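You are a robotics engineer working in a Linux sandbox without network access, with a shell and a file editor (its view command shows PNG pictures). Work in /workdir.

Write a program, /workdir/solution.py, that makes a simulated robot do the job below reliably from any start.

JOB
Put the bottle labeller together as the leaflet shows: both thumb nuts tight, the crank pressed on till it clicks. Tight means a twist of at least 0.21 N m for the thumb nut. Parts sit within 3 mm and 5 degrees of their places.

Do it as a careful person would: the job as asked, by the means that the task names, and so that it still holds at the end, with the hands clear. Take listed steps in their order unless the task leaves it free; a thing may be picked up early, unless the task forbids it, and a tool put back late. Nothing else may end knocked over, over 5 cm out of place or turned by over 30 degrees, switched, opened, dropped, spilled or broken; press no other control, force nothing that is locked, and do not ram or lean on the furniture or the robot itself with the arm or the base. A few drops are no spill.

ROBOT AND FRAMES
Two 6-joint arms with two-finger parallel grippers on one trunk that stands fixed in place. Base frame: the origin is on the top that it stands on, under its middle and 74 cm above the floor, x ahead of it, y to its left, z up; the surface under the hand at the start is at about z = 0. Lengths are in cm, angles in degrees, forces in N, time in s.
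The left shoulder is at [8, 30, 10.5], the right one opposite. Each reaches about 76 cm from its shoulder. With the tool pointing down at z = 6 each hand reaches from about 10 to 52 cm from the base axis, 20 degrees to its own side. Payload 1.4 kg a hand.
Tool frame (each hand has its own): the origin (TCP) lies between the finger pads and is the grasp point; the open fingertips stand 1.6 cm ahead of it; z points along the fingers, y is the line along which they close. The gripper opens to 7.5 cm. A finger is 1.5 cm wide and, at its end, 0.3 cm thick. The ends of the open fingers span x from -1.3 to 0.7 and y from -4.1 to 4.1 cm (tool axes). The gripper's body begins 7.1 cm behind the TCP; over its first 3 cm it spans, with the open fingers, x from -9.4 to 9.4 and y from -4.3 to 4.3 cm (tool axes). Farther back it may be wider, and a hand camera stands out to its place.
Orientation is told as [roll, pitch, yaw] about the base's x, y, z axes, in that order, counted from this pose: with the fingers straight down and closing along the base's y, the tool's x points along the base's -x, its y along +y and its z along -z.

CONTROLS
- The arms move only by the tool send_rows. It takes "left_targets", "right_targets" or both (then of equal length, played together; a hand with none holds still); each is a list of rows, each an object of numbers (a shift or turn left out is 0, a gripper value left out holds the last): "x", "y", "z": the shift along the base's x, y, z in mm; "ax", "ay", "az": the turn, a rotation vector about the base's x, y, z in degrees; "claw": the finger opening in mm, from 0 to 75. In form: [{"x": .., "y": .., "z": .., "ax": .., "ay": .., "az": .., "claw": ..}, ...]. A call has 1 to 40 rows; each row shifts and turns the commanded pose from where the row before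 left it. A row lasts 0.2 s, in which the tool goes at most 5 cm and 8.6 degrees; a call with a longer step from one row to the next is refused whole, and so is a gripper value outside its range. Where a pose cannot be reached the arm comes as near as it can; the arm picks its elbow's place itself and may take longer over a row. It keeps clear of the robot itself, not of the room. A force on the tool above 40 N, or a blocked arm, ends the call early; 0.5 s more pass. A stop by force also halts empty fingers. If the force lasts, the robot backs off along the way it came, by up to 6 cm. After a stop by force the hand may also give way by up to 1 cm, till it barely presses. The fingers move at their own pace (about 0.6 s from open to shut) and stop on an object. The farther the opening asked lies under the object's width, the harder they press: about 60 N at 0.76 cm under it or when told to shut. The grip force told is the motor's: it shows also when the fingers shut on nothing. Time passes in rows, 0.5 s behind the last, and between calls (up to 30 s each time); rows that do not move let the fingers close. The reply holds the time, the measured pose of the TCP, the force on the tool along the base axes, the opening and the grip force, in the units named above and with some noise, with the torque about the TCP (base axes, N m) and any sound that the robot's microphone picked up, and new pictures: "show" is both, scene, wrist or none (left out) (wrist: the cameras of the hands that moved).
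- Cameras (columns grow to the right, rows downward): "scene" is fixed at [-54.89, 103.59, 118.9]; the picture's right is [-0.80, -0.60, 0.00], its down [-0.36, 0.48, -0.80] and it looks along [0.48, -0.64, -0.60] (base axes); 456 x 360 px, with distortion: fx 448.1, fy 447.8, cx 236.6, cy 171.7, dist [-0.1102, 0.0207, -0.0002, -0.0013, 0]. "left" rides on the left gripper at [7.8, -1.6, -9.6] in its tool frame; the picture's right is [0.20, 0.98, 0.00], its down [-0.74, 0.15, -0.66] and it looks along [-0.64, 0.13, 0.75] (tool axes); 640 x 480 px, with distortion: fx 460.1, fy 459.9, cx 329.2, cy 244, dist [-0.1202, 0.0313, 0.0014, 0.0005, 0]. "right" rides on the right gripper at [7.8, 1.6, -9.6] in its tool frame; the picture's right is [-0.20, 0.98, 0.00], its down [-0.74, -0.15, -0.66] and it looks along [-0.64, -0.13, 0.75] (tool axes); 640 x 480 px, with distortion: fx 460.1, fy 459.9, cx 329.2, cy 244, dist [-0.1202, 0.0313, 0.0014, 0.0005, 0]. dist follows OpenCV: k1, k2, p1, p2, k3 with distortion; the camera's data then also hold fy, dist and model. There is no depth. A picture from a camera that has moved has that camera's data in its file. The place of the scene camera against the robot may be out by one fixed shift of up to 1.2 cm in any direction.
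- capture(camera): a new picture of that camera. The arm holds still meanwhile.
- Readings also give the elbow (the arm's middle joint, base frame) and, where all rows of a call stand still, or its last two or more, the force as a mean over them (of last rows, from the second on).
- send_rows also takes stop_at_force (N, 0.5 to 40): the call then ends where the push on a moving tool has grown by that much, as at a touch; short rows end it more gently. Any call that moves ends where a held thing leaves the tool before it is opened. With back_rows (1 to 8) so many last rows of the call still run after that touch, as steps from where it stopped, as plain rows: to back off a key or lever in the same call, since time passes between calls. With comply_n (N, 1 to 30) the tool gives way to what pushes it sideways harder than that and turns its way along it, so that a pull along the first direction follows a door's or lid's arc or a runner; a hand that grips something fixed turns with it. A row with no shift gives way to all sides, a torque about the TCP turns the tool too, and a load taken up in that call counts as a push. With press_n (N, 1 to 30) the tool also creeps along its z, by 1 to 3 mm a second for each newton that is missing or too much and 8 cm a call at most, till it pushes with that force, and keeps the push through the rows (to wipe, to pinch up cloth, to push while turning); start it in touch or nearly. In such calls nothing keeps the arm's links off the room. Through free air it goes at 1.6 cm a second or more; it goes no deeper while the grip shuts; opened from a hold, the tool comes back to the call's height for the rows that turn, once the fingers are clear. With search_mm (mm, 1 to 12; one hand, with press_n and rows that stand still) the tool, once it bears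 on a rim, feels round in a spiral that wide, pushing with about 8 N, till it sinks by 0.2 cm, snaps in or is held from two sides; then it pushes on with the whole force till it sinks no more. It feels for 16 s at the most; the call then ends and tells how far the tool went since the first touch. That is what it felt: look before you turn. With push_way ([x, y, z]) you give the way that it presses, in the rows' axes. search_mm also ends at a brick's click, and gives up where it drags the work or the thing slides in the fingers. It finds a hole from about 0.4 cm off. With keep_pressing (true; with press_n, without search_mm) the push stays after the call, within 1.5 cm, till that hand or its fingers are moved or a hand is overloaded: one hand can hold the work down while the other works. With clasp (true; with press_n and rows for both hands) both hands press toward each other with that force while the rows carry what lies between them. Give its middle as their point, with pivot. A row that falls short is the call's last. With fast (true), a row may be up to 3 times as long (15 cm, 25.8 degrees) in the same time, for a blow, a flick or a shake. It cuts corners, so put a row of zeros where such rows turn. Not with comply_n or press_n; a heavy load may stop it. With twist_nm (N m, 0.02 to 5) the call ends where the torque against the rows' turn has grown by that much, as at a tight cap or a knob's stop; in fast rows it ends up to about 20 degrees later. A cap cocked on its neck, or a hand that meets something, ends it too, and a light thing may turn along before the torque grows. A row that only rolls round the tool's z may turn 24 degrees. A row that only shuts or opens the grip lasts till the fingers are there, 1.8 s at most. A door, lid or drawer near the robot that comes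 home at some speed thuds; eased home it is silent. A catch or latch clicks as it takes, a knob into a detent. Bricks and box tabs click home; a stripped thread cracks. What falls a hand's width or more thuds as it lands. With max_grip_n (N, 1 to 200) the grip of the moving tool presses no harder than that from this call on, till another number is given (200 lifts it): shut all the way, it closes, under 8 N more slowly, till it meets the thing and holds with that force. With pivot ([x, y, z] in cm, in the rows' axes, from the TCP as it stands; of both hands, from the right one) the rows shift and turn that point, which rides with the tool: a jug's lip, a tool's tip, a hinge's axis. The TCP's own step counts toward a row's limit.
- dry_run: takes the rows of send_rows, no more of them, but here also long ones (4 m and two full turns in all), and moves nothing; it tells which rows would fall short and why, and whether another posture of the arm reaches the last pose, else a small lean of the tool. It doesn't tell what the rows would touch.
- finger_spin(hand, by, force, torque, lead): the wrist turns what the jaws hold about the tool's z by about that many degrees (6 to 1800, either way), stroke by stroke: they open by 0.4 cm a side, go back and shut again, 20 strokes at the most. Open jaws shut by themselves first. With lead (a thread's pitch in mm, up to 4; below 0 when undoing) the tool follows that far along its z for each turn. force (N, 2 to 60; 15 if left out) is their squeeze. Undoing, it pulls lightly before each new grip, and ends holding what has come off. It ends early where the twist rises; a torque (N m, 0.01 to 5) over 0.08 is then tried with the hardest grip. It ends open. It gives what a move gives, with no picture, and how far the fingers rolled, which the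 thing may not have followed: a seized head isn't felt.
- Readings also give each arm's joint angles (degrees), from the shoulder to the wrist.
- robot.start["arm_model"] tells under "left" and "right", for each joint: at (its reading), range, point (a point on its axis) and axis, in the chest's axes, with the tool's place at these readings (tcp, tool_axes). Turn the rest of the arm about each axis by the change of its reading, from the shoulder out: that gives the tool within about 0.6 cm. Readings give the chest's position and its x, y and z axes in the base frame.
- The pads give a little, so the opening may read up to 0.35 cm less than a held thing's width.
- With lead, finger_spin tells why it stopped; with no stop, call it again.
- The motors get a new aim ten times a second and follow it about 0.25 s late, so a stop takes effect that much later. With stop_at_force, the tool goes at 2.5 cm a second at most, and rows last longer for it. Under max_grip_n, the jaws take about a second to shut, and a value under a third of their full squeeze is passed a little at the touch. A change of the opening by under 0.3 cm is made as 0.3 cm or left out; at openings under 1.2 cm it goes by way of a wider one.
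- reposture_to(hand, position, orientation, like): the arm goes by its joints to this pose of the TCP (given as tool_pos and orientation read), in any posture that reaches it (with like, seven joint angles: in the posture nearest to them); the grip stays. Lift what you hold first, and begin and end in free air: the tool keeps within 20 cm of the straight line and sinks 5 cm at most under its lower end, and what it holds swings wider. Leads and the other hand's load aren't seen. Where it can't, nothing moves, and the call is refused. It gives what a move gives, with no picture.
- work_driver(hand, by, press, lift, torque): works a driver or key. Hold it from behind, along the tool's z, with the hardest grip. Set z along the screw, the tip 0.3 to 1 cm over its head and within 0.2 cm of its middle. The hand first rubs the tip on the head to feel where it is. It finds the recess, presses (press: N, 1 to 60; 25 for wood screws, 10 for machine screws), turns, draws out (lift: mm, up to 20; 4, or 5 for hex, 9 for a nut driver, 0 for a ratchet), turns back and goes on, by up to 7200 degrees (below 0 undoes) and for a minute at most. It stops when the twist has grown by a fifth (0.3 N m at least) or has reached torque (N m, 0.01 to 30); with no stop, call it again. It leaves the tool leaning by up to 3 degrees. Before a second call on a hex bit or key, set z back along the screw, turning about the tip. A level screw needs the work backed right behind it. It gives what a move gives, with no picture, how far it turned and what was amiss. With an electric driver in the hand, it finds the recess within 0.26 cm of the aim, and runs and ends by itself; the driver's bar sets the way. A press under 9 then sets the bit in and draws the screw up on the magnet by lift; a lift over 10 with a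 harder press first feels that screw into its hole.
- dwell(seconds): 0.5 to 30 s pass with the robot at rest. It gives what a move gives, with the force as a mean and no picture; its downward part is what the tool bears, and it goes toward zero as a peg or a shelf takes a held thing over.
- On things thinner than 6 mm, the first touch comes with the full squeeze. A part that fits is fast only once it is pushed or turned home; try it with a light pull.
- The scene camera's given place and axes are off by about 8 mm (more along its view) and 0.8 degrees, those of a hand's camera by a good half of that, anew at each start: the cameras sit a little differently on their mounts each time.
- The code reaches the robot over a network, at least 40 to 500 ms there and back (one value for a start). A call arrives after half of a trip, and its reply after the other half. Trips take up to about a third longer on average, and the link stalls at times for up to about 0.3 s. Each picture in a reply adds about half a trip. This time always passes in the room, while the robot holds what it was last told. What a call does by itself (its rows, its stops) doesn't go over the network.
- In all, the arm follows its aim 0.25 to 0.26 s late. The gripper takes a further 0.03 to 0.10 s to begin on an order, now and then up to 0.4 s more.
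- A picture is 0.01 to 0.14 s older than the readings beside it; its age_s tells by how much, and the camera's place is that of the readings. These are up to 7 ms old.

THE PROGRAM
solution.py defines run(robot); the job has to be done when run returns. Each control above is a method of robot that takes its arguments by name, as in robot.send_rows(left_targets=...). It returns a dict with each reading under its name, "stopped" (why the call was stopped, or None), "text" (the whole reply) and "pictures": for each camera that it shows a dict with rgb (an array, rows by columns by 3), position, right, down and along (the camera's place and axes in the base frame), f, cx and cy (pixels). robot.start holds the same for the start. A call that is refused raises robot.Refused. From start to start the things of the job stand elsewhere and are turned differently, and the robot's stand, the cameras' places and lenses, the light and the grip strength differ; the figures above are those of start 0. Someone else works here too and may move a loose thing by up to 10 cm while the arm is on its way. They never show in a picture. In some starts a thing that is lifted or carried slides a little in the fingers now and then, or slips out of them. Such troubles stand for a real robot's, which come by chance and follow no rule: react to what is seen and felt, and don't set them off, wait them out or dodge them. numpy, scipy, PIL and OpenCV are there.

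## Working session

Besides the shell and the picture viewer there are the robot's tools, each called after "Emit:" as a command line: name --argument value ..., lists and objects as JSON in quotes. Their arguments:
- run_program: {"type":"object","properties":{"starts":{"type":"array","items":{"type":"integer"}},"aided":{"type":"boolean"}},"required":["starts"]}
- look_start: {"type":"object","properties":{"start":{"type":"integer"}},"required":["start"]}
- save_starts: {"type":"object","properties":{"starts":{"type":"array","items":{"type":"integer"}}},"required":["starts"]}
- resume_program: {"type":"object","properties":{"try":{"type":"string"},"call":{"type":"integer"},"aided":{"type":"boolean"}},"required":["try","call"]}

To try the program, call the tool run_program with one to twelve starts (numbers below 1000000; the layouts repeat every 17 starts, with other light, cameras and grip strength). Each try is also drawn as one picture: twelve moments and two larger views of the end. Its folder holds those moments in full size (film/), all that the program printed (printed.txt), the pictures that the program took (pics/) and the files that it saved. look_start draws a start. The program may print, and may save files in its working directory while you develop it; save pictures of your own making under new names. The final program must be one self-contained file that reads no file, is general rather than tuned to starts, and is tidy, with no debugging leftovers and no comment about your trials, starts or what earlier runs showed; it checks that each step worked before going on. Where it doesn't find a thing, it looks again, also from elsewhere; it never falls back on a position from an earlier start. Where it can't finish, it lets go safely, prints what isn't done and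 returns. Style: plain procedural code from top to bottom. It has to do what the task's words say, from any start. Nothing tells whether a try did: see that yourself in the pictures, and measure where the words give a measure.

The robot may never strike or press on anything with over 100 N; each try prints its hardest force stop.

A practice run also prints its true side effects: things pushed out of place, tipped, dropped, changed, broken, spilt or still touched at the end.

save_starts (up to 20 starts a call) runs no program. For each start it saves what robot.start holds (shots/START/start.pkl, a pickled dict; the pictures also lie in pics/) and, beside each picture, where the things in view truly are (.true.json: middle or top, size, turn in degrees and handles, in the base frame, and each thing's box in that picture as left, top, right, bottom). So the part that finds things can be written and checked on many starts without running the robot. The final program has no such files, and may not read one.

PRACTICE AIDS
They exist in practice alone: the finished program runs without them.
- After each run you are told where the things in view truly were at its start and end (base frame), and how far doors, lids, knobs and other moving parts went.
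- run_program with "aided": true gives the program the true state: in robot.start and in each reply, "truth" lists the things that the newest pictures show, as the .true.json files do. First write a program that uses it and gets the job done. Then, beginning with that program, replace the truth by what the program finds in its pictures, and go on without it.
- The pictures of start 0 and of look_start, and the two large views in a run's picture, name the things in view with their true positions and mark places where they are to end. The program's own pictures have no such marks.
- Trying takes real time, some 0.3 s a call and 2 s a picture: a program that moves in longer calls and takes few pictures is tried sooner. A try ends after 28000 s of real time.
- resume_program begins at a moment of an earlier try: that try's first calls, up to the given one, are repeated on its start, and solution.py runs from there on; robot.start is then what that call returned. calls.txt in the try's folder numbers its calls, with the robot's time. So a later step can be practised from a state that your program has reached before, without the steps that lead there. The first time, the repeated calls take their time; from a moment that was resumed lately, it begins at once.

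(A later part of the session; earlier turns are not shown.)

```bash
cd /workdir; cat src/70_looking.py
```

```text
# ---------------------------------------------------------------- looking around

SIDES = {'left': (13, 54, -9, 33), 'right': (13, 54, -64, -9)}


def viewpoints(hand, points, distances, tries=4000):
    """Free postures in which the hand's camera looks down at one of the points."""
    R = about(2, RANDOM.uniform(-np.pi, np.pi, tries)) @ about(0, RANDOM.uniform(-0.9, 0.9, tries)) \
        @ about(1, RANDOM.uniform(-0.6, 1.0, tries)) @ DOWN
    seen = apply(ARM[hand]['mount'], unit(np.array([0, -0.2, 1])) * RANDOM.uniform(*distances, (tries, 1)))
    T = frame(R, RANDOM.choice(points, tries) - (R @ seen[..., None])[..., 0])
    q, margin = solve(hand, T)
    across = T[:, 1, 3] > 10 if hand == 'right' else T[:, 1, 3] < -18
    high = T[:, 2, 3] > 0.3 * distances[0]
    q = q[(margin > 4) & ((T @ ARM[hand]['mount'])[:, 2, 2] < -0.55) & high & ~across][:500]
    return q[clearance(hand, q, 7.5) > 1.8] if len(q) else q


def inspect(hand, points, count, distances, name=None):
    """Takes pictures of the points, or of the named thing that they belong to, from several sides."""
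    make_room(hand)
    q = viewpoints(hand, points, distances)[:120 if name else None]
    if not len(q):
        raise Trouble('the %s hand finds no place to look from' % hand)
    cameras = [dict(ARM[hand]['view'], T=T) for T in true_pose(hand, q) @ ARM[hand]['mount']]
    rays = np.array([camera['T'][:3, 3] - points for camera in cameras])
    worth = np.array([pixel(open_view(ARM[hand]['view']), project(camera, points)) for camera in cameras])
    worth = worth * np.minimum(distances[0] / norm(rays, axis=2), 1) * (unit(rays)[..., 2] > 0.45)
    if name:
        worth *= [~behind_things(camera, points, name) for camera in cameras]
    rays, chosen, here = unit(rays), [], ARM[hand]['aim']
    for _ in range(count):
        i = np.argmax(worth.mean(1) * (1 - 0.08 * np.abs(q - here).max(1)))
        worth *= np.where(worth[i] > 0, np.clip(0.7 * norm(rays - rays[i], axis=2), 0.05, 0.6), 1)
        chosen.append(q[i])
    views = []
    while chosen:
        travel(hand, chosen.pop(np.abs(np.array(chosen) - ARM[hand]['aim']).max(1).argmin()), 7.5)
        views.append(look(hand))
    return views


def scan(hand, xy, count):
    return inspect(hand, np.c_[xy, np.full(len(xy), 2.0)], count, (26, 35))


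def set_up_camera(hand, views):
    starts = ARM[hand]['told'] @ frame(t=0.8 * (np.array(list(np.ndindex(5, 5, 5))) - 2))
    fits = [fit_mount(views[i % len(views)], start) for i, start in enumerate(starts)]
    best = max(fits, key=lambda found: found[1])[0]
    ARM[hand]['mount'] = max((fit_mount(view, best) for view in views), key=lambda found: found[1])[0]
    for view in views + [ARM[hand]['view']]:
        view.pop('open', None)
        place_view(view)
    balance_white(views)


def find_leaflet(views):
    lean, places = about(1, -np.radians(54.5)), grid(54, 67, -24, 8, 0.8)
    near = views_of(np.array([54, -8, 5.0]), views, 6, 14)
    options = [(about(2, yaw) @ lean, np.c_[places, np.full(len(places), 13.1)], near)
               for yaw in np.radians(np.arange(-16, 17, 2))]
    starts = best_poses('leaflet', options, 7, 4)
    for _ in range(2):
        fits = [fit('leaflet', T, views, (14, 9, 6, 4, 3), [1, 1, 0.1, 0.005, 0.02, 0.05], 3) for T in starts]
        T, share, count, _ = max(fits, key=lambda found: found[1])
        starts = [T @ shift(y=y) for y in np.arange(-6, 7, 1.2)]
    if share > 0.55 and count > 200:
        THINGS['leaflet'] = shift(-0.6) @ T


def side_of(name):
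    """The hand on whose side a part is, or belongs as long as it has not been found."""
    if name in THINGS:
        return 'left' if centre(name)[1] > -4 else 'right'
    return 'left' if 'reel' in name or 'nut' in name else 'right'


def widen_room(name):
    """The wall on the right lies beyond each thing that has been seen clearly."""
    if centre(name)[0] > 30:
        STATE['wall'] = min(STATE['wall'], apply(THINGS[name], corners(shape_of(name)))[:, 1].min() - 1.5)


def survey():
    """Calibrates both arms and finds the deck, the boards, the leaflet and the parts."""
    views = {}
    for hand in ARM:
        travel(hand, PARKED[hand], 7.5)
        ARM[hand]['view'] = look(hand)
    for hand, count in (('right', 14), ('left', 11)):
        x0, x1, y0, y1 = SIDES[hand]
        views[hand] = scan(hand, grid(x0, x1, y0 - 8 * (hand == 'left'), y1 + 8 * (hand == 'right'), 2), count)
        set_up_camera(hand, views[hand])
    for name, hand in (('deck', 'right'), ('right board', 'right'), ('left board', 'left'), ('deck', 'left')):
        if not find_landmark(name, views[hand]):
            views[hand] += scan(hand, grid(*LANDMARKS[name], 2), 6)
            if not find_landmark(name, views[hand][-6:]):
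                raise Trouble('the %s was not found' % name)
        calibrate(views['left'] + views['right'])
    for reaches in ((14, 9, 6, 4, 3, 2), (5, 3, 2, 2)):
        for view in views['left'] + views['right']:
            for name in LANDMARKS:
                sight(name, view, [THINGS[name]], reaches)
        calibrate(views['left'] + views['right'])
    STATE['sightings'].clear()
    THINGS['holders'] = THINGS['right board']
    find_leaflet(views['left'] + views['right'])
    STATE['unseen height'] = 0
    for name in sorted(SEATS, key=lambda part: ('guide' in part, 'crank' in part)):
        hand = side_of(name)
        T, score = search(name, views[hand], grid(*SIDES[hand]))
        if score > shape_of(name).get('least', FOUND):
            THINGS[name] = T
        if score < SURE:
            STATE['doubtful'].append(name)
        note('found', name, score=score, at=centre(name) if name in THINGS else None)
    STATE['wall'] -= 1.5
    for name in THINGS.keys() - STATE['doubtful']:
        widen_room(name)


def levelled(name, T):
    """The pose set exactly flat, if the part nearly is so and the ground under it is level."""
    shape = shape_of(name)
    under = ground(apply(T, corners(shape))[:, :2])
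    up = min((np.array(way) for way in ((0, 0, 1), (0, 0, -1))), key=lambda way: norm(T[:3, :3] @ way - UP))
    if np.ptp(under) > 0 or norm(T[:3, :3] @ up - UP) > 0.12 * 3 / np.ptp(corners(shape), axis=0).max() + 0.05:
        return T
    return nudged(T, np.r_[0, 0, 0, turn_of(upright(T[:3, :3] @ up))], apply(T, middle_of(shape)))


def turned_to_bore(name, T, views):
    """The spool's pose, turned about its axis so that its square bore fits the views."""
    turns, clear = frame(about(2, np.radians(np.arange(-45, 45, 3)))), np.zeros(30)
    for view in views if name == 'winding spool' else ():
        own = fit(name, T, [view], (4, 2), [0.1] * 3 + [0.002] * 3, 0.01)[0]
        for i, pose in enumerate(own @ turns):
            P, u, n = outline(view, name, pose)
            inner = norm(apply(inv(pose), P)[:, :2], axis=1) < 1
            if inner.any():
                off, weight = match(view, u[inner], n[inner], 4)
                clear[i] += weight @ np.exp(-0.5 * (off / 1.2) ** 2)
    note('bore', name, clear=clear) if clear.any() else None
    return T @ turns[(clear + np.roll(clear, 1) + np.roll(clear, -1)).argmax()] if clear.any() else T


def move_landmark(name, T):
    """Puts a landmark at T, together with what it carries."""
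    plate, before = SHAPES[name]['box'][0], THINGS[name]
    for other in THINGS:
        x, y, _ = apply(inv(before), centre(other))
        if other == name or other not in LANDMARKS and abs(x) < plate[1] and abs(y) < plate[3]:
            THINGS[other] = T @ inv(before) @ THINGS[other]


def follow(name, views):
    """Updates the place of a landmark. Returns False if the views show that it is no longer there."""
    T, share, count, _ = fit(name, THINGS[name], views, (14, 9, 6, 4, 3, 2), [0.3, 0.3, 0.1, 1e-4, 1e-4, 0.015])
    note('follow', name, share=share, count=count, moved=change(THINGS[name], T, centre(name))) if count > 150 else None
    if count > 150 and share > 0.4 and (name == 'deck' or norm(T[:3, 3] - THINGS[name][:3, 3]) > 0.5):
        move_landmark(name, T)
    return count < 150 or share > 0.4


def find_again(name):
    """Looks for a landmark that has been moved."""
    x, y, z = centre(name)
    views = scan('left' if y > 0 else 'right', grid(x - 16, x + 16, y - 18, y + 18, 3), 7)
    xy, views = grid(x - 12, x + 12, y - 12, y + 12, 0.7), views_of(centre(name), views, 5, 10)
    options = [(about(2, yaw) @ THINGS[name][:3, :3], np.c_[xy, np.full(len(xy), z)], views)
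               for yaw in np.radians(np.arange(-45, 46, 3))]
    fits = [fit(name, T, views, (14, 9, 6, 4, 3, 2), [1, 1, 0.05, 1e-4, 1e-4, 0.05])
            for T in [THINGS[name]] + best_poses(name, options, 7, 5)]
    T, share, _, _ = max(fits, key=lambda found: found[1])
    note('again', name, share=share, moved=change(THINGS[name], T, centre(name)))
    if share < 0.35:
        raise Trouble('the %s was not found again' % name)
    move_landmark(name, T)


def update_parts(views, xy):
    """Finds anew those of the parts over the places xy that the views do not show where they were."""
    for name in SEATS:
        if name in THINGS and norm(xy - centre(name)[:2], axis=1).min() < 1 and not is_on_pin(name, THINGS[name]):
            mark_known(views, name)
            if refine(name, THINGS[name], views)[1] < FOUND:
                T, score = search(name, views, xy[norm(xy - centre(name)[:2], axis=1) < 12])
                note('update', name, score=score, at=None if T is None else T[:3, 3])
                if score > SURE:
                    THINGS[name] = T


def look_for(name, hand):
    """Searches round where a part was last seen, and then all over the table."""
    areas = [(side, grid(6, *SIDES[side][1:]), 11) for side in sorted(SIDES, key=lambda side: side != hand)]
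    if name in STATE['last seen']:
        x, y, _ = STATE['last seen'][name]
        areas.insert(0, (hand, grid(max(x - 13, 6), min(x + 13, 58), max(y - 13, -68), min(y + 13, 38)), 7))
    T, score = None, 0.0
    for side, xy, count in areas:
        if score < SURE:
            views = scan(side, xy[::13], count)
            update_parts(views, xy)
            T, score = max((T, score), search(name, views, xy), key=lambda found: found[1])
            note('search', name, score=score, at=None if T is None else T[:3, 3])
    if score < shape_of(name).get('least', FOUND):
        raise Trouble('the %s was not found' % name)
    THINGS[name] = T


def deck_in(view):
    """The deck's pose as it shows in one view, which tells little about depth; the share and number of edges found."""
    return fit('deck', THINGS['deck'], [view], (14, 9, 6, 4, 3, 2), [0.3, 0.3, 0.04, 0.004, 0.004, 0.004], 0.01,
               view['T'][:3, :3])[:3]


def aligned(view):
    """The view with its camera put right by the deck, if enough of that shows."""
    T, share, count = deck_in(view)
    mend = THINGS['deck'] @ inv(T) if share > 0.35 and count > 80 else np.eye(4)
    return dict(view, T=mend @ view['T'], tool=mend @ view['tool'])


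def refine_on_pin(name, T, views):
    """Fits a part, which is near the pose T, as one that can only slide along its pin and move within its play."""
    R, middle = (inv(seat(name)) @ T)[:3, :3], middle_of(shape_of(name)) * UP
    R, views = upright(R[:, 2] * np.sign(R[2, 2])) @ R, [aligned(view) for view in views]
    starts = [seat(name) @ play @ frame(R, middle - R @ middle + height * UP)
              for height in (0, 0.4, 0.8, max(1.2, off_seat(name, T)[1])) for play in PLAY.get(name, [np.eye(4)])]
    return max((refine(name, start, views, (0.03, 0.03, 0.1, 0.005, 0.005, 0.1), 1.5) for start in starts),
               key=lambda found: found[1])


def locate(name, hand):
    """Looks closely at a part, and searches for it if it is not where it was."""
    for _ in range(3):
        if name not in THINGS:
            look_for(name, hand)
            hand = side_of(name)
        views = inspect(hand, apply(THINGS[name], corners(shape_of(name))), 3, (16, 24), name)
        moved = [landmark for landmark in LANDMARKS if not follow(landmark, views)]
        for landmark in moved:
            find_again(landmark)
        mark_known(views, name)
        T, score = refine_about(name, THINGS[name], views)
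        T = levelled(name, T)
        if off_seat(name, THINGS[name])[0] < 1.5:
            pinned, pinned_score = refine_on_pin(name, THINGS[name], views)
            note('pinned', name, free=score, score=pinned_score, off=np.array(off_seat(name, T)))
            if pinned_score > 0.75 * score:
                T, score = pinned, pinned_score
        note('locate', name, score=score, moved=change(THINGS[name], T, centre(name)), view=views[0], items=[(name, T)])
        if score > SEEN:
            THINGS[name] = turned_to_bore(name, T, views)
            if score > SURE and name not in STATE['last seen']:
                widen_room(name)
            return
        if not moved:
            STATE['last seen'][name] = centre(name)
            del THINGS[name]
    raise Trouble('the %s could not be seen clearly' % name)
```

```bash
cd /workdir; cat src/80_planning.py src/30_space.py
```

```text
# ---------------------------------------------------------------- grasps
# A grip is a frame of the tool in the part's frame: the fingers close across a point of the part,
# leaning about their closing line. A part's symmetries give further grasps with the same grip.

PADS = (((0, 0, 0.8), 0), ((0.2, 0, 1.2), 1.2))
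TIPS = (((0.45, 0, 1.38), 2.5), ((-0.25, 0, 1.25), 2.5))
BRIM = (((0.1, 0, 1.8), 2.5),)


def grips(point, width, tilts, yaws=(0,), rolls=(0,), pads=PADS, cost=0.0):
    found = []
    for pad, extra in pads:
        for roll, yaw, tilt in np.radians([(roll, yaw, tilt) for roll in rolls for yaw in yaws for tilt in tilts]):
            pose = frame(about(0, roll) @ about(2, yaw) @ about(1, tilt) @ DOWN, point) @ shift(*-np.array(pad))
            found.append(dict(pose=pose, width=width, open=min(7.5, width + (1.2 if extra else 1.8)),
                              cost=cost + extra + 1.2 * abs(tilt)))
    return found


def symmetries(count, height=None):
    """Turns about a part's axis, also with the part upside down if a height is given."""
    turns = frame(about(2, np.arange(count) * 2 * np.pi / count))
    return turns if height is None else np.vstack([turns, turns @ frame(about(1, np.pi), (0, 0, height))])


def roller(width):
    """Grips for a roller: near its end, and, to fetch it out of a corner, in its middle or by both ends."""
    return grips((0, 0, 4.0), width, STEEP) + grips((0, 0, 2.5), width, (90, -75, 75), pads=PADS + TIPS[:1], cost=1.0) \
        + grips((0, 0, 2.5), 5.0, (0,), rolls=(90,), pads=PADS + TIPS[:1], cost=2.0)


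def rim_grips(radius, height, width):
    """Grips on the rim of a disc that lies on its head. If it lies flat they come askew, and tip it as they close."""
    found = []
    for yaw, spin in product((0, 180), symmetries(24)):
        square, *askew = grips((0, 0.8 - radius, height), width, (0,), (yaw,), (90, 110, 118), PADS[1:], -7)
        found += [dict(grip, pose=spin @ grip['pose'], held=spin @ square['pose']) for grip in [square] + askew]
    return found


def settling(*pairs):
    """Ways to set a part down: how far it leans when it is let go, and when it has settled."""
    return [leaning(*pair) for pair in pairs]


SLIGHT, STEEP = (0, -12, 12, -24, 24, -36, 36), (0, -15, 15, -30, 30, -42, 42, -52, 52, -62, 62, -75, 75, -90, 90)
OVER = (180, -160, 160, -145, 145, -138, 138)
FLAT, ROLLING, TIPPED = settling((0, 0)), settling((0, 0), (90, 90)), settling((0, 0), (22, 0), (35, 0))
# For each part: its grips and symmetries, the squeeze in N, the ways to set it down, the twist of a wiggle,
# and how high over its seat it may be let go.
HANDLING = {
    'reel plate': dict(
        grips=grips((0, 0, 1.55), 3.7, SLIGHT), rim=rim_grips(5, 0.2, 0.4),
        same=symmetries(24), force=40, rests=TIPPED, twist=0.12, loose=0.6),
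    'label reel': dict(
        grips=grips((0, 0, 3.4), 5.8, STEEP) + grips((0, 2.3, 2.25), 4.5, (0,), rolls=(-90,), cost=3.0),
        same=symmetries(24, 4.5), force=20, rests=ROLLING, twist=0.12, loose=0.6),
    'reel cover': dict(
        grips=grips((0, 0, 1.95), 2.58, SLIGHT), rim=rim_grips(4, 0.75, 0.3),
        same=symmetries(24), force=40, rests=TIPPED, twist=0.12, loose=0.3),
    'thumb nut': dict(
        grips=grips((0, 0, 1.05), 2.96, (-6,) + STEEP) + grips((0, 0, 0.96), 2.96, OVER, pads=TIPS)
        + grips((0, 0.7, 0.7), 1.4, (0,), rolls=(-90,), cost=2.0),
        same=symmetries(24), force=40, rests=settling((0, 0), (22, 0), (90, 90), (97, 90), (180, 180)),
        twist=0.12, loose=1.05),
    'guide roller': dict(grips=roller(2.2), same=symmetries(24, 5), force=50, rests=ROLLING, twist=0.05, loose=2.0),
    'press roller': dict(grips=roller(3.2), same=symmetries(24, 5), force=50, rests=ROLLING, twist=0.05, loose=2.0),
    'bridge bar': dict(
        grips=grips((0, 0, 0.5), 2.6, SLIGHT, (90,))
        + [grip for y in (1.5, 3, 4.5) for grip in grips((0, y, 0.5), 2.6, (0, -20, 20), (90,), cost=5 + y)]
        + [grip for y in (0, -3, 3) for grip in grips((0.7, y, 0.4), 0.8, (90, 70, 110), rolls=(90,), cost=3.0)],
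        same=symmetries(2, 0.8), force=60, rests=settling((0, 0), (63, 0)), twist=0.03, loose=0.6),
    'peel plate': dict(
        grips=grips((0, 0, 4.6), 0.5, SLIGHT) + grips((0, 0, 4.6), 4.0, STEEP, (90,), cost=1.0)
        + grips((0, 0.1, 4.6), 4.0, STEEP, (90, -90), pads=TIPS)
        + grips((0, 0.1, 2.8), 4.0, STEEP[-4:], (90, -90), pads=TIPS, cost=1.0)
        + [grip for x in (0, 1.2) for grip in grips((x, 0.1, 2.8), 5.6, STEEP[:3], (0,), (-90,), TIPS, cost=3.0)],
        same=symmetries(2, 5.6), force=50, rests=[[(0, 1, 0)] * 2] + FLAT, twist=0.04, loose=0.6, hop=0.11),
    'winding spool': dict(
        grips=grips((0, 0, 5.25), 5.2, STEEP[:11], range(0, 90, 15))
        + grips((0, 0, 2.7), 3.5, (90,), range(0, 90, 15), cost=2.0),
        same=symmetries(4, 5.4), force=60, rests=ROLLING, twist=0.2, loose=0.6),
    'crank': dict(
        grips=grips((0, 0, 1.3), 2.4, SLIGHT, (0, 180)) + grips((4, 0, 3.3), 1.52, STEEP, (90, -90))
        + grips((0, 0, 0.95), 1.9, STEEP[:9], (0, 180), (90, -90), PADS + BRIM),
        same=symmetries(1), force=60, rests=[[up] * 2 for up in SHAPES['crank']['ups'][:3]], twist=0.12, loose=0.85),
}
RELAY_COST, PINCH_COST = 5.0, 6.0


def handling(name):
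    return HANDLING[name.rstrip(' 12')]


def way_out(tool):
    """The steepest way that lies in the plane of the fingers."""
    closing = tool[..., :3, 1]
    return unit(UP - closing * closing[..., 2:])


def canonical(name, T):
    """The same pose, with a round part turned about its axis so that its y axis lies level."""
    if len(handling(name)['same']) < 24 or T[2, 2] ** 2 > 0.9999:
        return T
    return T @ frame(about(2, np.arctan2(T[2, 1], T[2, 0])))


def view_cost(name, eyes):
    """How badly the place where a part enters shows from these eyes: too flat, too steep or behind something."""
    mouth = apply(seat(name), entry_of(name) * UP)
    rays = unit(eyes - mouth)
    slope = np.degrees(np.arcsin(rays[:, 2]))
    gaps = gap_to_things(mouth + np.arange(2, 9)[:, None, None] * rays, [name]).min(0)
    return np.maximum(35 - slope, 0) / 12 + np.maximum(slope - 62, 0) / 12 + np.clip(1.2 - gaps, 0, 1.5)


def rate_grasps(name, T, seated=False, least=0.03, **instead):
    """For each hand and grip, the cost of the best grasp of a part that lies at T, and the tool's pose for it.

    The hand keeps the least gap to all things; under zero it may brush them, at a price.
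    """
    how, known, rated = dict(handling(name), **instead), THINGS.get(name), []
    heights = (0, 1.5, entry_of(name) + HOVER if seated else 3.5)
    swivels = seated and name == 'crank'
    THINGS[name], same = T, symmetries(24) if swivels else how['same']
    tools = canonical(name, T) @ same @ np.reshape([grip['pose'] for grip in how['grips']], (-1, 1, 4, 4))
    sizes = [(grip['open'], grip['width']) for grip in how['grips']]
    for hand in ARM:
        poses = frame(t=np.array(heights)[:, None, None, None] * way_out(tools)) @ tools
        q, margin = solve(hand, poses)
        across = tools[..., 1, 3] > 8 if hand == 'right' else tools[..., 1, 3] < -16
        even = (np.abs(tools[..., 2, 1]) < 0.55) | ('rim' in how)
        fair = (margin.min(0) > 3) & (tools[..., 2, 2] < -0.3) & even & ~across
        costs = np.where(fair, 6 / np.maximum(margin.min(0), 3) + 2 * np.abs(tools[..., 2, 1]), np.inf)
        costs += 0.5 * swivels * np.abs(yaw_of(same))
        if seated:
            costs[fair] += view_cost(name, (poses[-1] @ ARM[hand]['mount'])[fair][:, :3, 3])
        for shunned in STATE['shunned']:
            alike = (tools[..., :3, :3] * shunned[:3, :3]).sum((-1, -2)) > 2.85
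            costs += 2.0 * (alike & (norm((tools - shunned)[..., :2, 3], axis=-1) < 4))
        for level in q:
            for size in set(sizes):
                among = np.isfinite(costs) & np.array([other == size for other in sizes])[:, None]
                if among.any():
                    gaps = np.minimum(clearance(hand, level[among], size[0], [name] * swivels),
                                      clearance(hand, level[among], size[1], [name]))
                    price = 0.4 / (np.clip(gaps, 0, 0.8) + 0.1) - 0.44 + 60 * np.maximum(0.03 - gaps, 0)
                    costs[among] += np.where(gaps > least, price, np.inf)
        rated += [dict(hand=hand, grip=grip, cost=row.min(), tool=choices[row.argmin()])
                  for grip, row, choices in zip(how['grips'], costs, tools)]
    THINGS[name] = known
    if known is None:
        del THINGS[name]
    return rated


def costs_of(grasps):
    return np.array([grasp['cost'] for grasp in grasps])


def pinched(Q, margin):
    """Of points in the tool's frame, those that the pads, grown by the margin, would meet first from either side."""
    back = np.interp(-Q[:, 2], [-1.6, 1.3, 3.1], [-0.3, -3.0, -4.7])
    Q = Q[(Q[:, 2] < 1.6 + margin) & (Q[:, 0] < 0.68 + margin) & (Q[:, 0] > back - margin)]
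    return [Q[side * Q[:, 1] > (side * Q[:, 1]).max() - 0.05] for side in (-1, 1)] if len(Q) else None


def pinches(name, T):
    """Grips that just hold a part as it lies at T, by any two opposite spots, to fetch it out from where it is."""
    shape, T, found = shape_of(name), canonical(name, T), []
    skin = np.vstack([edges(shape, UP)[:, :3]] + [circle(x, y, r, z, 0.25)[:, :3] for x, y, r, z0, z1
                                                 in shape.get('cyl', []) for z in np.arange(z0, z1, 0.3)])
    longest = T[:2, np.argmax(np.ptp(skin, axis=0) * norm(T[:2, :3], axis=0))]
    for _ in range(6000):
        yaw, tilt = np.arctan2(*longest[::-1]) + RANDOM.integers(12) * np.pi / 6, RANDOM.uniform(-1, 1)
        point = apply(T, RANDOM.uniform(skin.min(0), skin.max(0)))
        pose = inv(T) @ frame(about(2, yaw) @ about(1, tilt) @ DOWN, point) @ shift(-0.1, 0, -1.4)
        Q = apply(inv(pose), skin)
        sides, wider = pinched(Q, -0.12), pinched(Q, 0.3)
        if sides:
            low, high = sides[0][:, 1].min(), sides[1][:, 1].max()
            askew = norm((sides[0][:, None] - sides[1])[..., ::2], axis=2).min() / (high - low + 0.01)
            if 0.4 < high - low < 6.2 and askew < 0.3 and np.ptp(np.vstack(wider)[:, 1]) < high - low + 0.15:
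                lever = norm((apply(T @ pose, np.vstack(sides).mean(0)) - apply(T, middle_of(shape)))[:2])
                width = round(5 * (high - low)) / 5
                found.append(dict(pose=pose @ shift(y=(low + high) / 2), width=width, open=width + 1.2,
                                  cost=abs(tilt) + 3 * askew + 0.7 * lever + max(np.vstack(sides)[:, 2].mean(), 0)))
    return found


def free_spots(name, count=2):
    """Level, free places on the table between the arms, where a part can be set down."""
    xy, shape = grid(16, 30, -30, 6, 1), shape_of(name)
    reach = norm(corners(shape)[:, :2] - middle_of(shape)[:2], axis=1).max() + 0.8
    level = np.ptp(ground(xy[:, None] + reach * circle(0, 0, 1, 0, 0.4)[:, :2]), axis=1) == 0
    room = gap_to_things(np.c_[xy, np.full(len(xy), 6.0)], skip=[name]) + np.minimum(
        gap_to_things(np.c_[xy, np.full(len(xy), 2.0)], skip=[name], table=False) - reach, 4)
    merit, spots = np.where(level, room - 0.25 * norm(xy - (20, -8), axis=1), -99), []
    for _ in range(count):
        best = xy[merit.argmax()]
        merit[norm(xy - best, axis=1) < 7] = -99
        spots.append(np.r_[best, ground(best[None])])
    return spots


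def resting_at(name, R, spot):
    rim = corners(shape_of(name)) @ R.T
    return frame(R, spot - np.r_[(R @ middle_of(shape_of(name)))[:2], rim[:, 2].min()])


def nut_stroke(name):
    """The right tool's poses on a seated nut along the longest turn that the arm can make, and where to come in."""
    grip = handling(name)['grips'][0]
    tools = seat(name) @ frame(about(2, -np.radians(np.arange(0, 720, 6)))) @ grip['pose']
    q, margin = solve('right', frame(t=np.outer((0, 1.2, 4), UP))[:, None] @ tools)
    gaps = clearance('right', q[0], grip['open'], [name, 'deck', 'reel cover', 'bridge bar'])
    run = max(np.split(np.arange(120), np.flatnonzero((margin[:2].min(0) < 3.5) | (gaps < 0.3))), key=len)[1:]
    if len(run) < 12:
        raise Trouble('the right hand has no room to turn the %s' % name)
    return tools[run], np.argmax(np.minimum(margin[2, run[:-8]], 9) - 0.02 * np.arange(len(run) - 8))


def relays(name, rests):
    """For each way to set the part down on the table, the grasps that leave it and those that take it again."""
    found = []
    for spot in free_spots(name):
        for ups in rests:
            turns = 1 if is_round(shape_of(name)) and abs(ups[0][2]) == 1 else 12
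            for R in about(2, np.arange(turns) * np.pi / 6):
                rated = [rate_grasps(name, resting_at(name, R @ upright(up), spot)) for up in dict.fromkeys(ups)]
                found.append((rated[0], rated[-1]))
    return found


def plan(name):
    """The next move of a part: the grasp where it lies, the grasp where it goes, and whether that is its seat.

    A part that lies awkwardly is only pinched, and there is no telling yet where it goes.
    """
    rim = apply(THINGS[name], corners(shape_of(name)))
    lift = shift(z=np.clip(np.min(ground(rim[:, :2])) - rim[:, 2].min(), 0, 0.5))
    here = rate_grasps(name, lift @ THINGS[name], least=-0.15)
    there = rate_grasps(name, seat(name), seated=True)
    if 'nut' in name:
        stroke, way_in = nut_stroke(name)
        for grasp in there:
            square = grasp['grip'] is handling(name)['grips'][0] and grasp['hand'] == 'right'
            grasp.update(cost=0 if square else np.inf, tool=stroke[way_in])
    own = np.array([grasp['grip']['cost'] for grasp in here])
    to_go, targets, stops, rests = own + costs_of(there), np.array(there), [], handling(name)['rests']
    for enough, ways in ((RELAY_COST + 2, rests[:1]), (2 * RELAY_COST + 4, rests[1:])):
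        if (costs_of(here) + to_go).min() > enough and costs_of(here).min() < np.inf:
            stops += relays(name, ways)
            for leave, take in stops * 4:
                by_stop = own + costs_of(leave) + RELAY_COST + (costs_of(take) + to_go).min()
                targets, to_go = np.where(by_stop < to_go, leave, targets), np.minimum(by_stop, to_go)
    best = np.argmin(costs_of(here) + to_go)
    source, target = dict(here[best], cost=here[best]['cost'] if to_go[best] < np.inf else np.inf), targets[best]
    if source['cost'] > PINCH_COST:
        choice = pinches(name, THINGS[name]) + handling(name).get('rim', [])
        for grasp in here + rate_grasps(name, lift @ THINGS[name], least=-0.15, grips=choice, same=symmetries(1)):
            if grasp['cost'] + grasp['grip']['cost'] + PINCH_COST < source['cost']:
                source, target = dict(grasp, cost=grasp['cost'] + grasp['grip']['cost'] + PINCH_COST), None
    if np.isinf(source['cost']):
        raise Trouble('no grasp was found for the %s' % name)
    return dict(source, tool=inv(lift) @ source['tool']), target, target is there[best]


# ---------------------------------------------------------------- free space

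def shape_of(name):
    return SHAPES[name.rstrip(' 12')]


def corners(shape):
    """Points round the rims of a shape's solids."""
    if 'corners' not in shape:
        points = []
        for x, y, r, z0, z1 in shape.get('cyl', []):
            a = np.linspace(0, 2 * np.pi, 8 + 4 * int(r), endpoint=False)
            points += [(x + r * np.cos(b), y + r * np.sin(b), z) for b in a for z in (z0, z1)]
        for x0, x1, y0, y1, z0, z1 in shape.get('box', []):
            points += [(x, y, z) for x in np.linspace(x0, x1, 3) for y in np.linspace(y0, y1, 5) for z in (z0, z1)]
        shape['corners'] = np.array(points)
    return shape['corners']


def middle_of(shape):
    return (corners(shape).min(0) + corners(shape).max(0)) / 2


def centre(name):
    return apply(THINGS[name], middle_of(shape_of(name)))


def seat(name):
    return THINGS['deck'] @ shift(*SEATS[name][:3])


def entry_of(name):
    """How far over its seat a part is as it enters."""
    return SEATS[name][3] - SEATS[name][2]


def off_seat(name, T):
    """How far a part's axis is beside and over where it belongs, and how far it leans."""
    T, middle = inv(seat(name)) @ T, middle_of(shape_of(name)) * UP
    off, level = apply(T, middle) - middle, (T @ handling(name)['same'])[:, 2, 2].max()
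    return norm(off[:2]), off[2], np.arccos(np.clip(level, -1, 1))


def yaw_of(T):
    return np.arctan2(T[..., 1, 0], T[..., 0, 0])


def gap_to_shape(shape, Q):
    gaps = []
    for x, y, r, z0, z1 in shape.get('cyl', []):
        gaps.append(np.c_[np.hypot(Q[:, 0] - x, Q[:, 1] - y) - r, np.maximum(z0 - Q[:, 2], Q[:, 2] - z1)])
    for box in shape.get('box', []):
        gaps.append(np.maximum(box[0::2] - Q, Q - box[1::2]))
    return np.min([norm(np.maximum(g, 0), axis=1) + np.minimum(g.max(1), 0) for g in gaps], 0)


def gap_to_things(P, skip=(), table=True):
    """Distance from each point to the table and to the things on it, exact up to 6 cm."""
    flat = P.reshape(-1, 3)
    gaps = flat[:, 2] - (STATE['unseen height'] if table else -20)
    for name, T in THINGS.items():
        if name not in skip:
            rim = apply(T, corners(shape_of(name)))
            low = np.flatnonzero(flat[:, 2] < rim[:, 2].max() + 6)
            near = low[(np.abs(flat[low, :2] - rim[:, :2].mean(0)) < np.ptp(rim[:, :2], axis=0) / 2 + 7).all(1)]
            if len(near):
                gaps[near] = np.minimum(gaps[near], gap_to_shape(shape_of(name), apply(inv(T), flat[near])))
    return gaps.reshape(P.shape[:-1])


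def gap_to_room(P):
    """Distance to the walls on the right, to the posts and feet of the robot and to where the leaflet may be."""
    x, y, z = P[..., 0], P[..., 1], P[..., 2]
    gaps = [y + 70, np.maximum(y - STATE['wall'], 27 - x), np.hypot(x - 1, y) - 7]
    for arm in ARM.values():
        ahead, aside = np.abs(x - arm['base'][0]), np.abs(y - arm['base'][1])
        gaps.append(np.maximum(np.hypot(ahead, aside) - 6.5, z - 15))
        gaps.append(np.maximum(np.maximum(ahead - 4.9, aside - 11.8), z - 6.8))
    if 'leaflet' not in THINGS:
        gaps.append(np.maximum(0.8 * (47 - x) + 0.58 * z, -37 - y))
    return np.min(gaps, 0)


def finger_balls():
    """Balls (x, y, z, r) that fill one finger, whose pad lies in the plane y = 0."""
    balls, z = [], 1.45
    while z > -7:
        r = np.interp(-z, [-1.6, 1.1, 5], [0.15, 0.39, 1.2])
        back = np.interp(-z, [-1.6, 1.3, 3.1, 5, 6.5], [-0.3, -3.0, -4.7, -7.6, -9.4])
        count = int((0.68 - back) / max(0.4, 1.7 * r)) + 1
        balls += [(x, r, z, r + 0.03 * (1.45 - z)) for x in np.linspace(back + r, 0.68 - r, count)]
        z -= max(0.4, 1.5 * r)
    return np.array(balls)


FINGER_BALLS = finger_balls()
BODY_BALLS = np.array([(x, y, -9.0, 2.3) for x in (-7.6, -4.4, -1.2) for y in (-3, 0, 3)]
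                      + [(-4.4, 0, -13, 3.8), (-4.4, 0, -17, 4.2)])


def hand_balls(hand, width):
    finger = FINGER_BALLS + (0, width / 2, 0, 0)
    eye = ARM[hand]['mount'][:3, 3]
    stalk = [np.r_[eye + (0.5, 0, -0.5), 2.2], np.r_[eye - (2.5, 0, 0), 1.2], np.r_[eye - (5, 0, 0), 1.2]]
    return np.vstack([finger, finger * (1, -1, 1, 1), BODY_BALLS, stalk])


def clearance(hand, q, width, skip=(), load=None):
    """The least gap round the hand, and round the points of its load, at each of the postures q."""
    balls = hand_balls(hand, width)
    if load is not None:
        balls = np.vstack([balls, np.c_[load, np.zeros(len(load))]])
    P = apply(true_pose(hand, q), balls[:, :3])
    _, links, axes = forward(hand, q)
    shoulder, upper = links[:, None, 1], links[:, None, 2] - links[:, None, 1]
    along = np.clip(((P - shoulder) * upper).sum(-1) / (upper * upper).sum(-1), 0, 1)
    to_arm = norm(P - shoulder - along[..., None] * upper, axis=-1) - 4
    gaps = np.minimum(np.minimum(gap_to_things(P, skip), gap_to_room(P)), to_arm) - balls[:, 3]
    motors = np.stack([links[:, 3], links[:, 4] - 6 * axes[:, 4]], 1)
    to_motors = np.minimum(gap_to_things(motors, skip), gap_to_room(motors)).min(1) - 4.8
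    to_axis = 0.4 * (norm((links[:, 4] - links[:, 0])[:, :2], axis=1) - 7)
    return np.min([gaps.min(1), to_motors, to_axis], 0)
```

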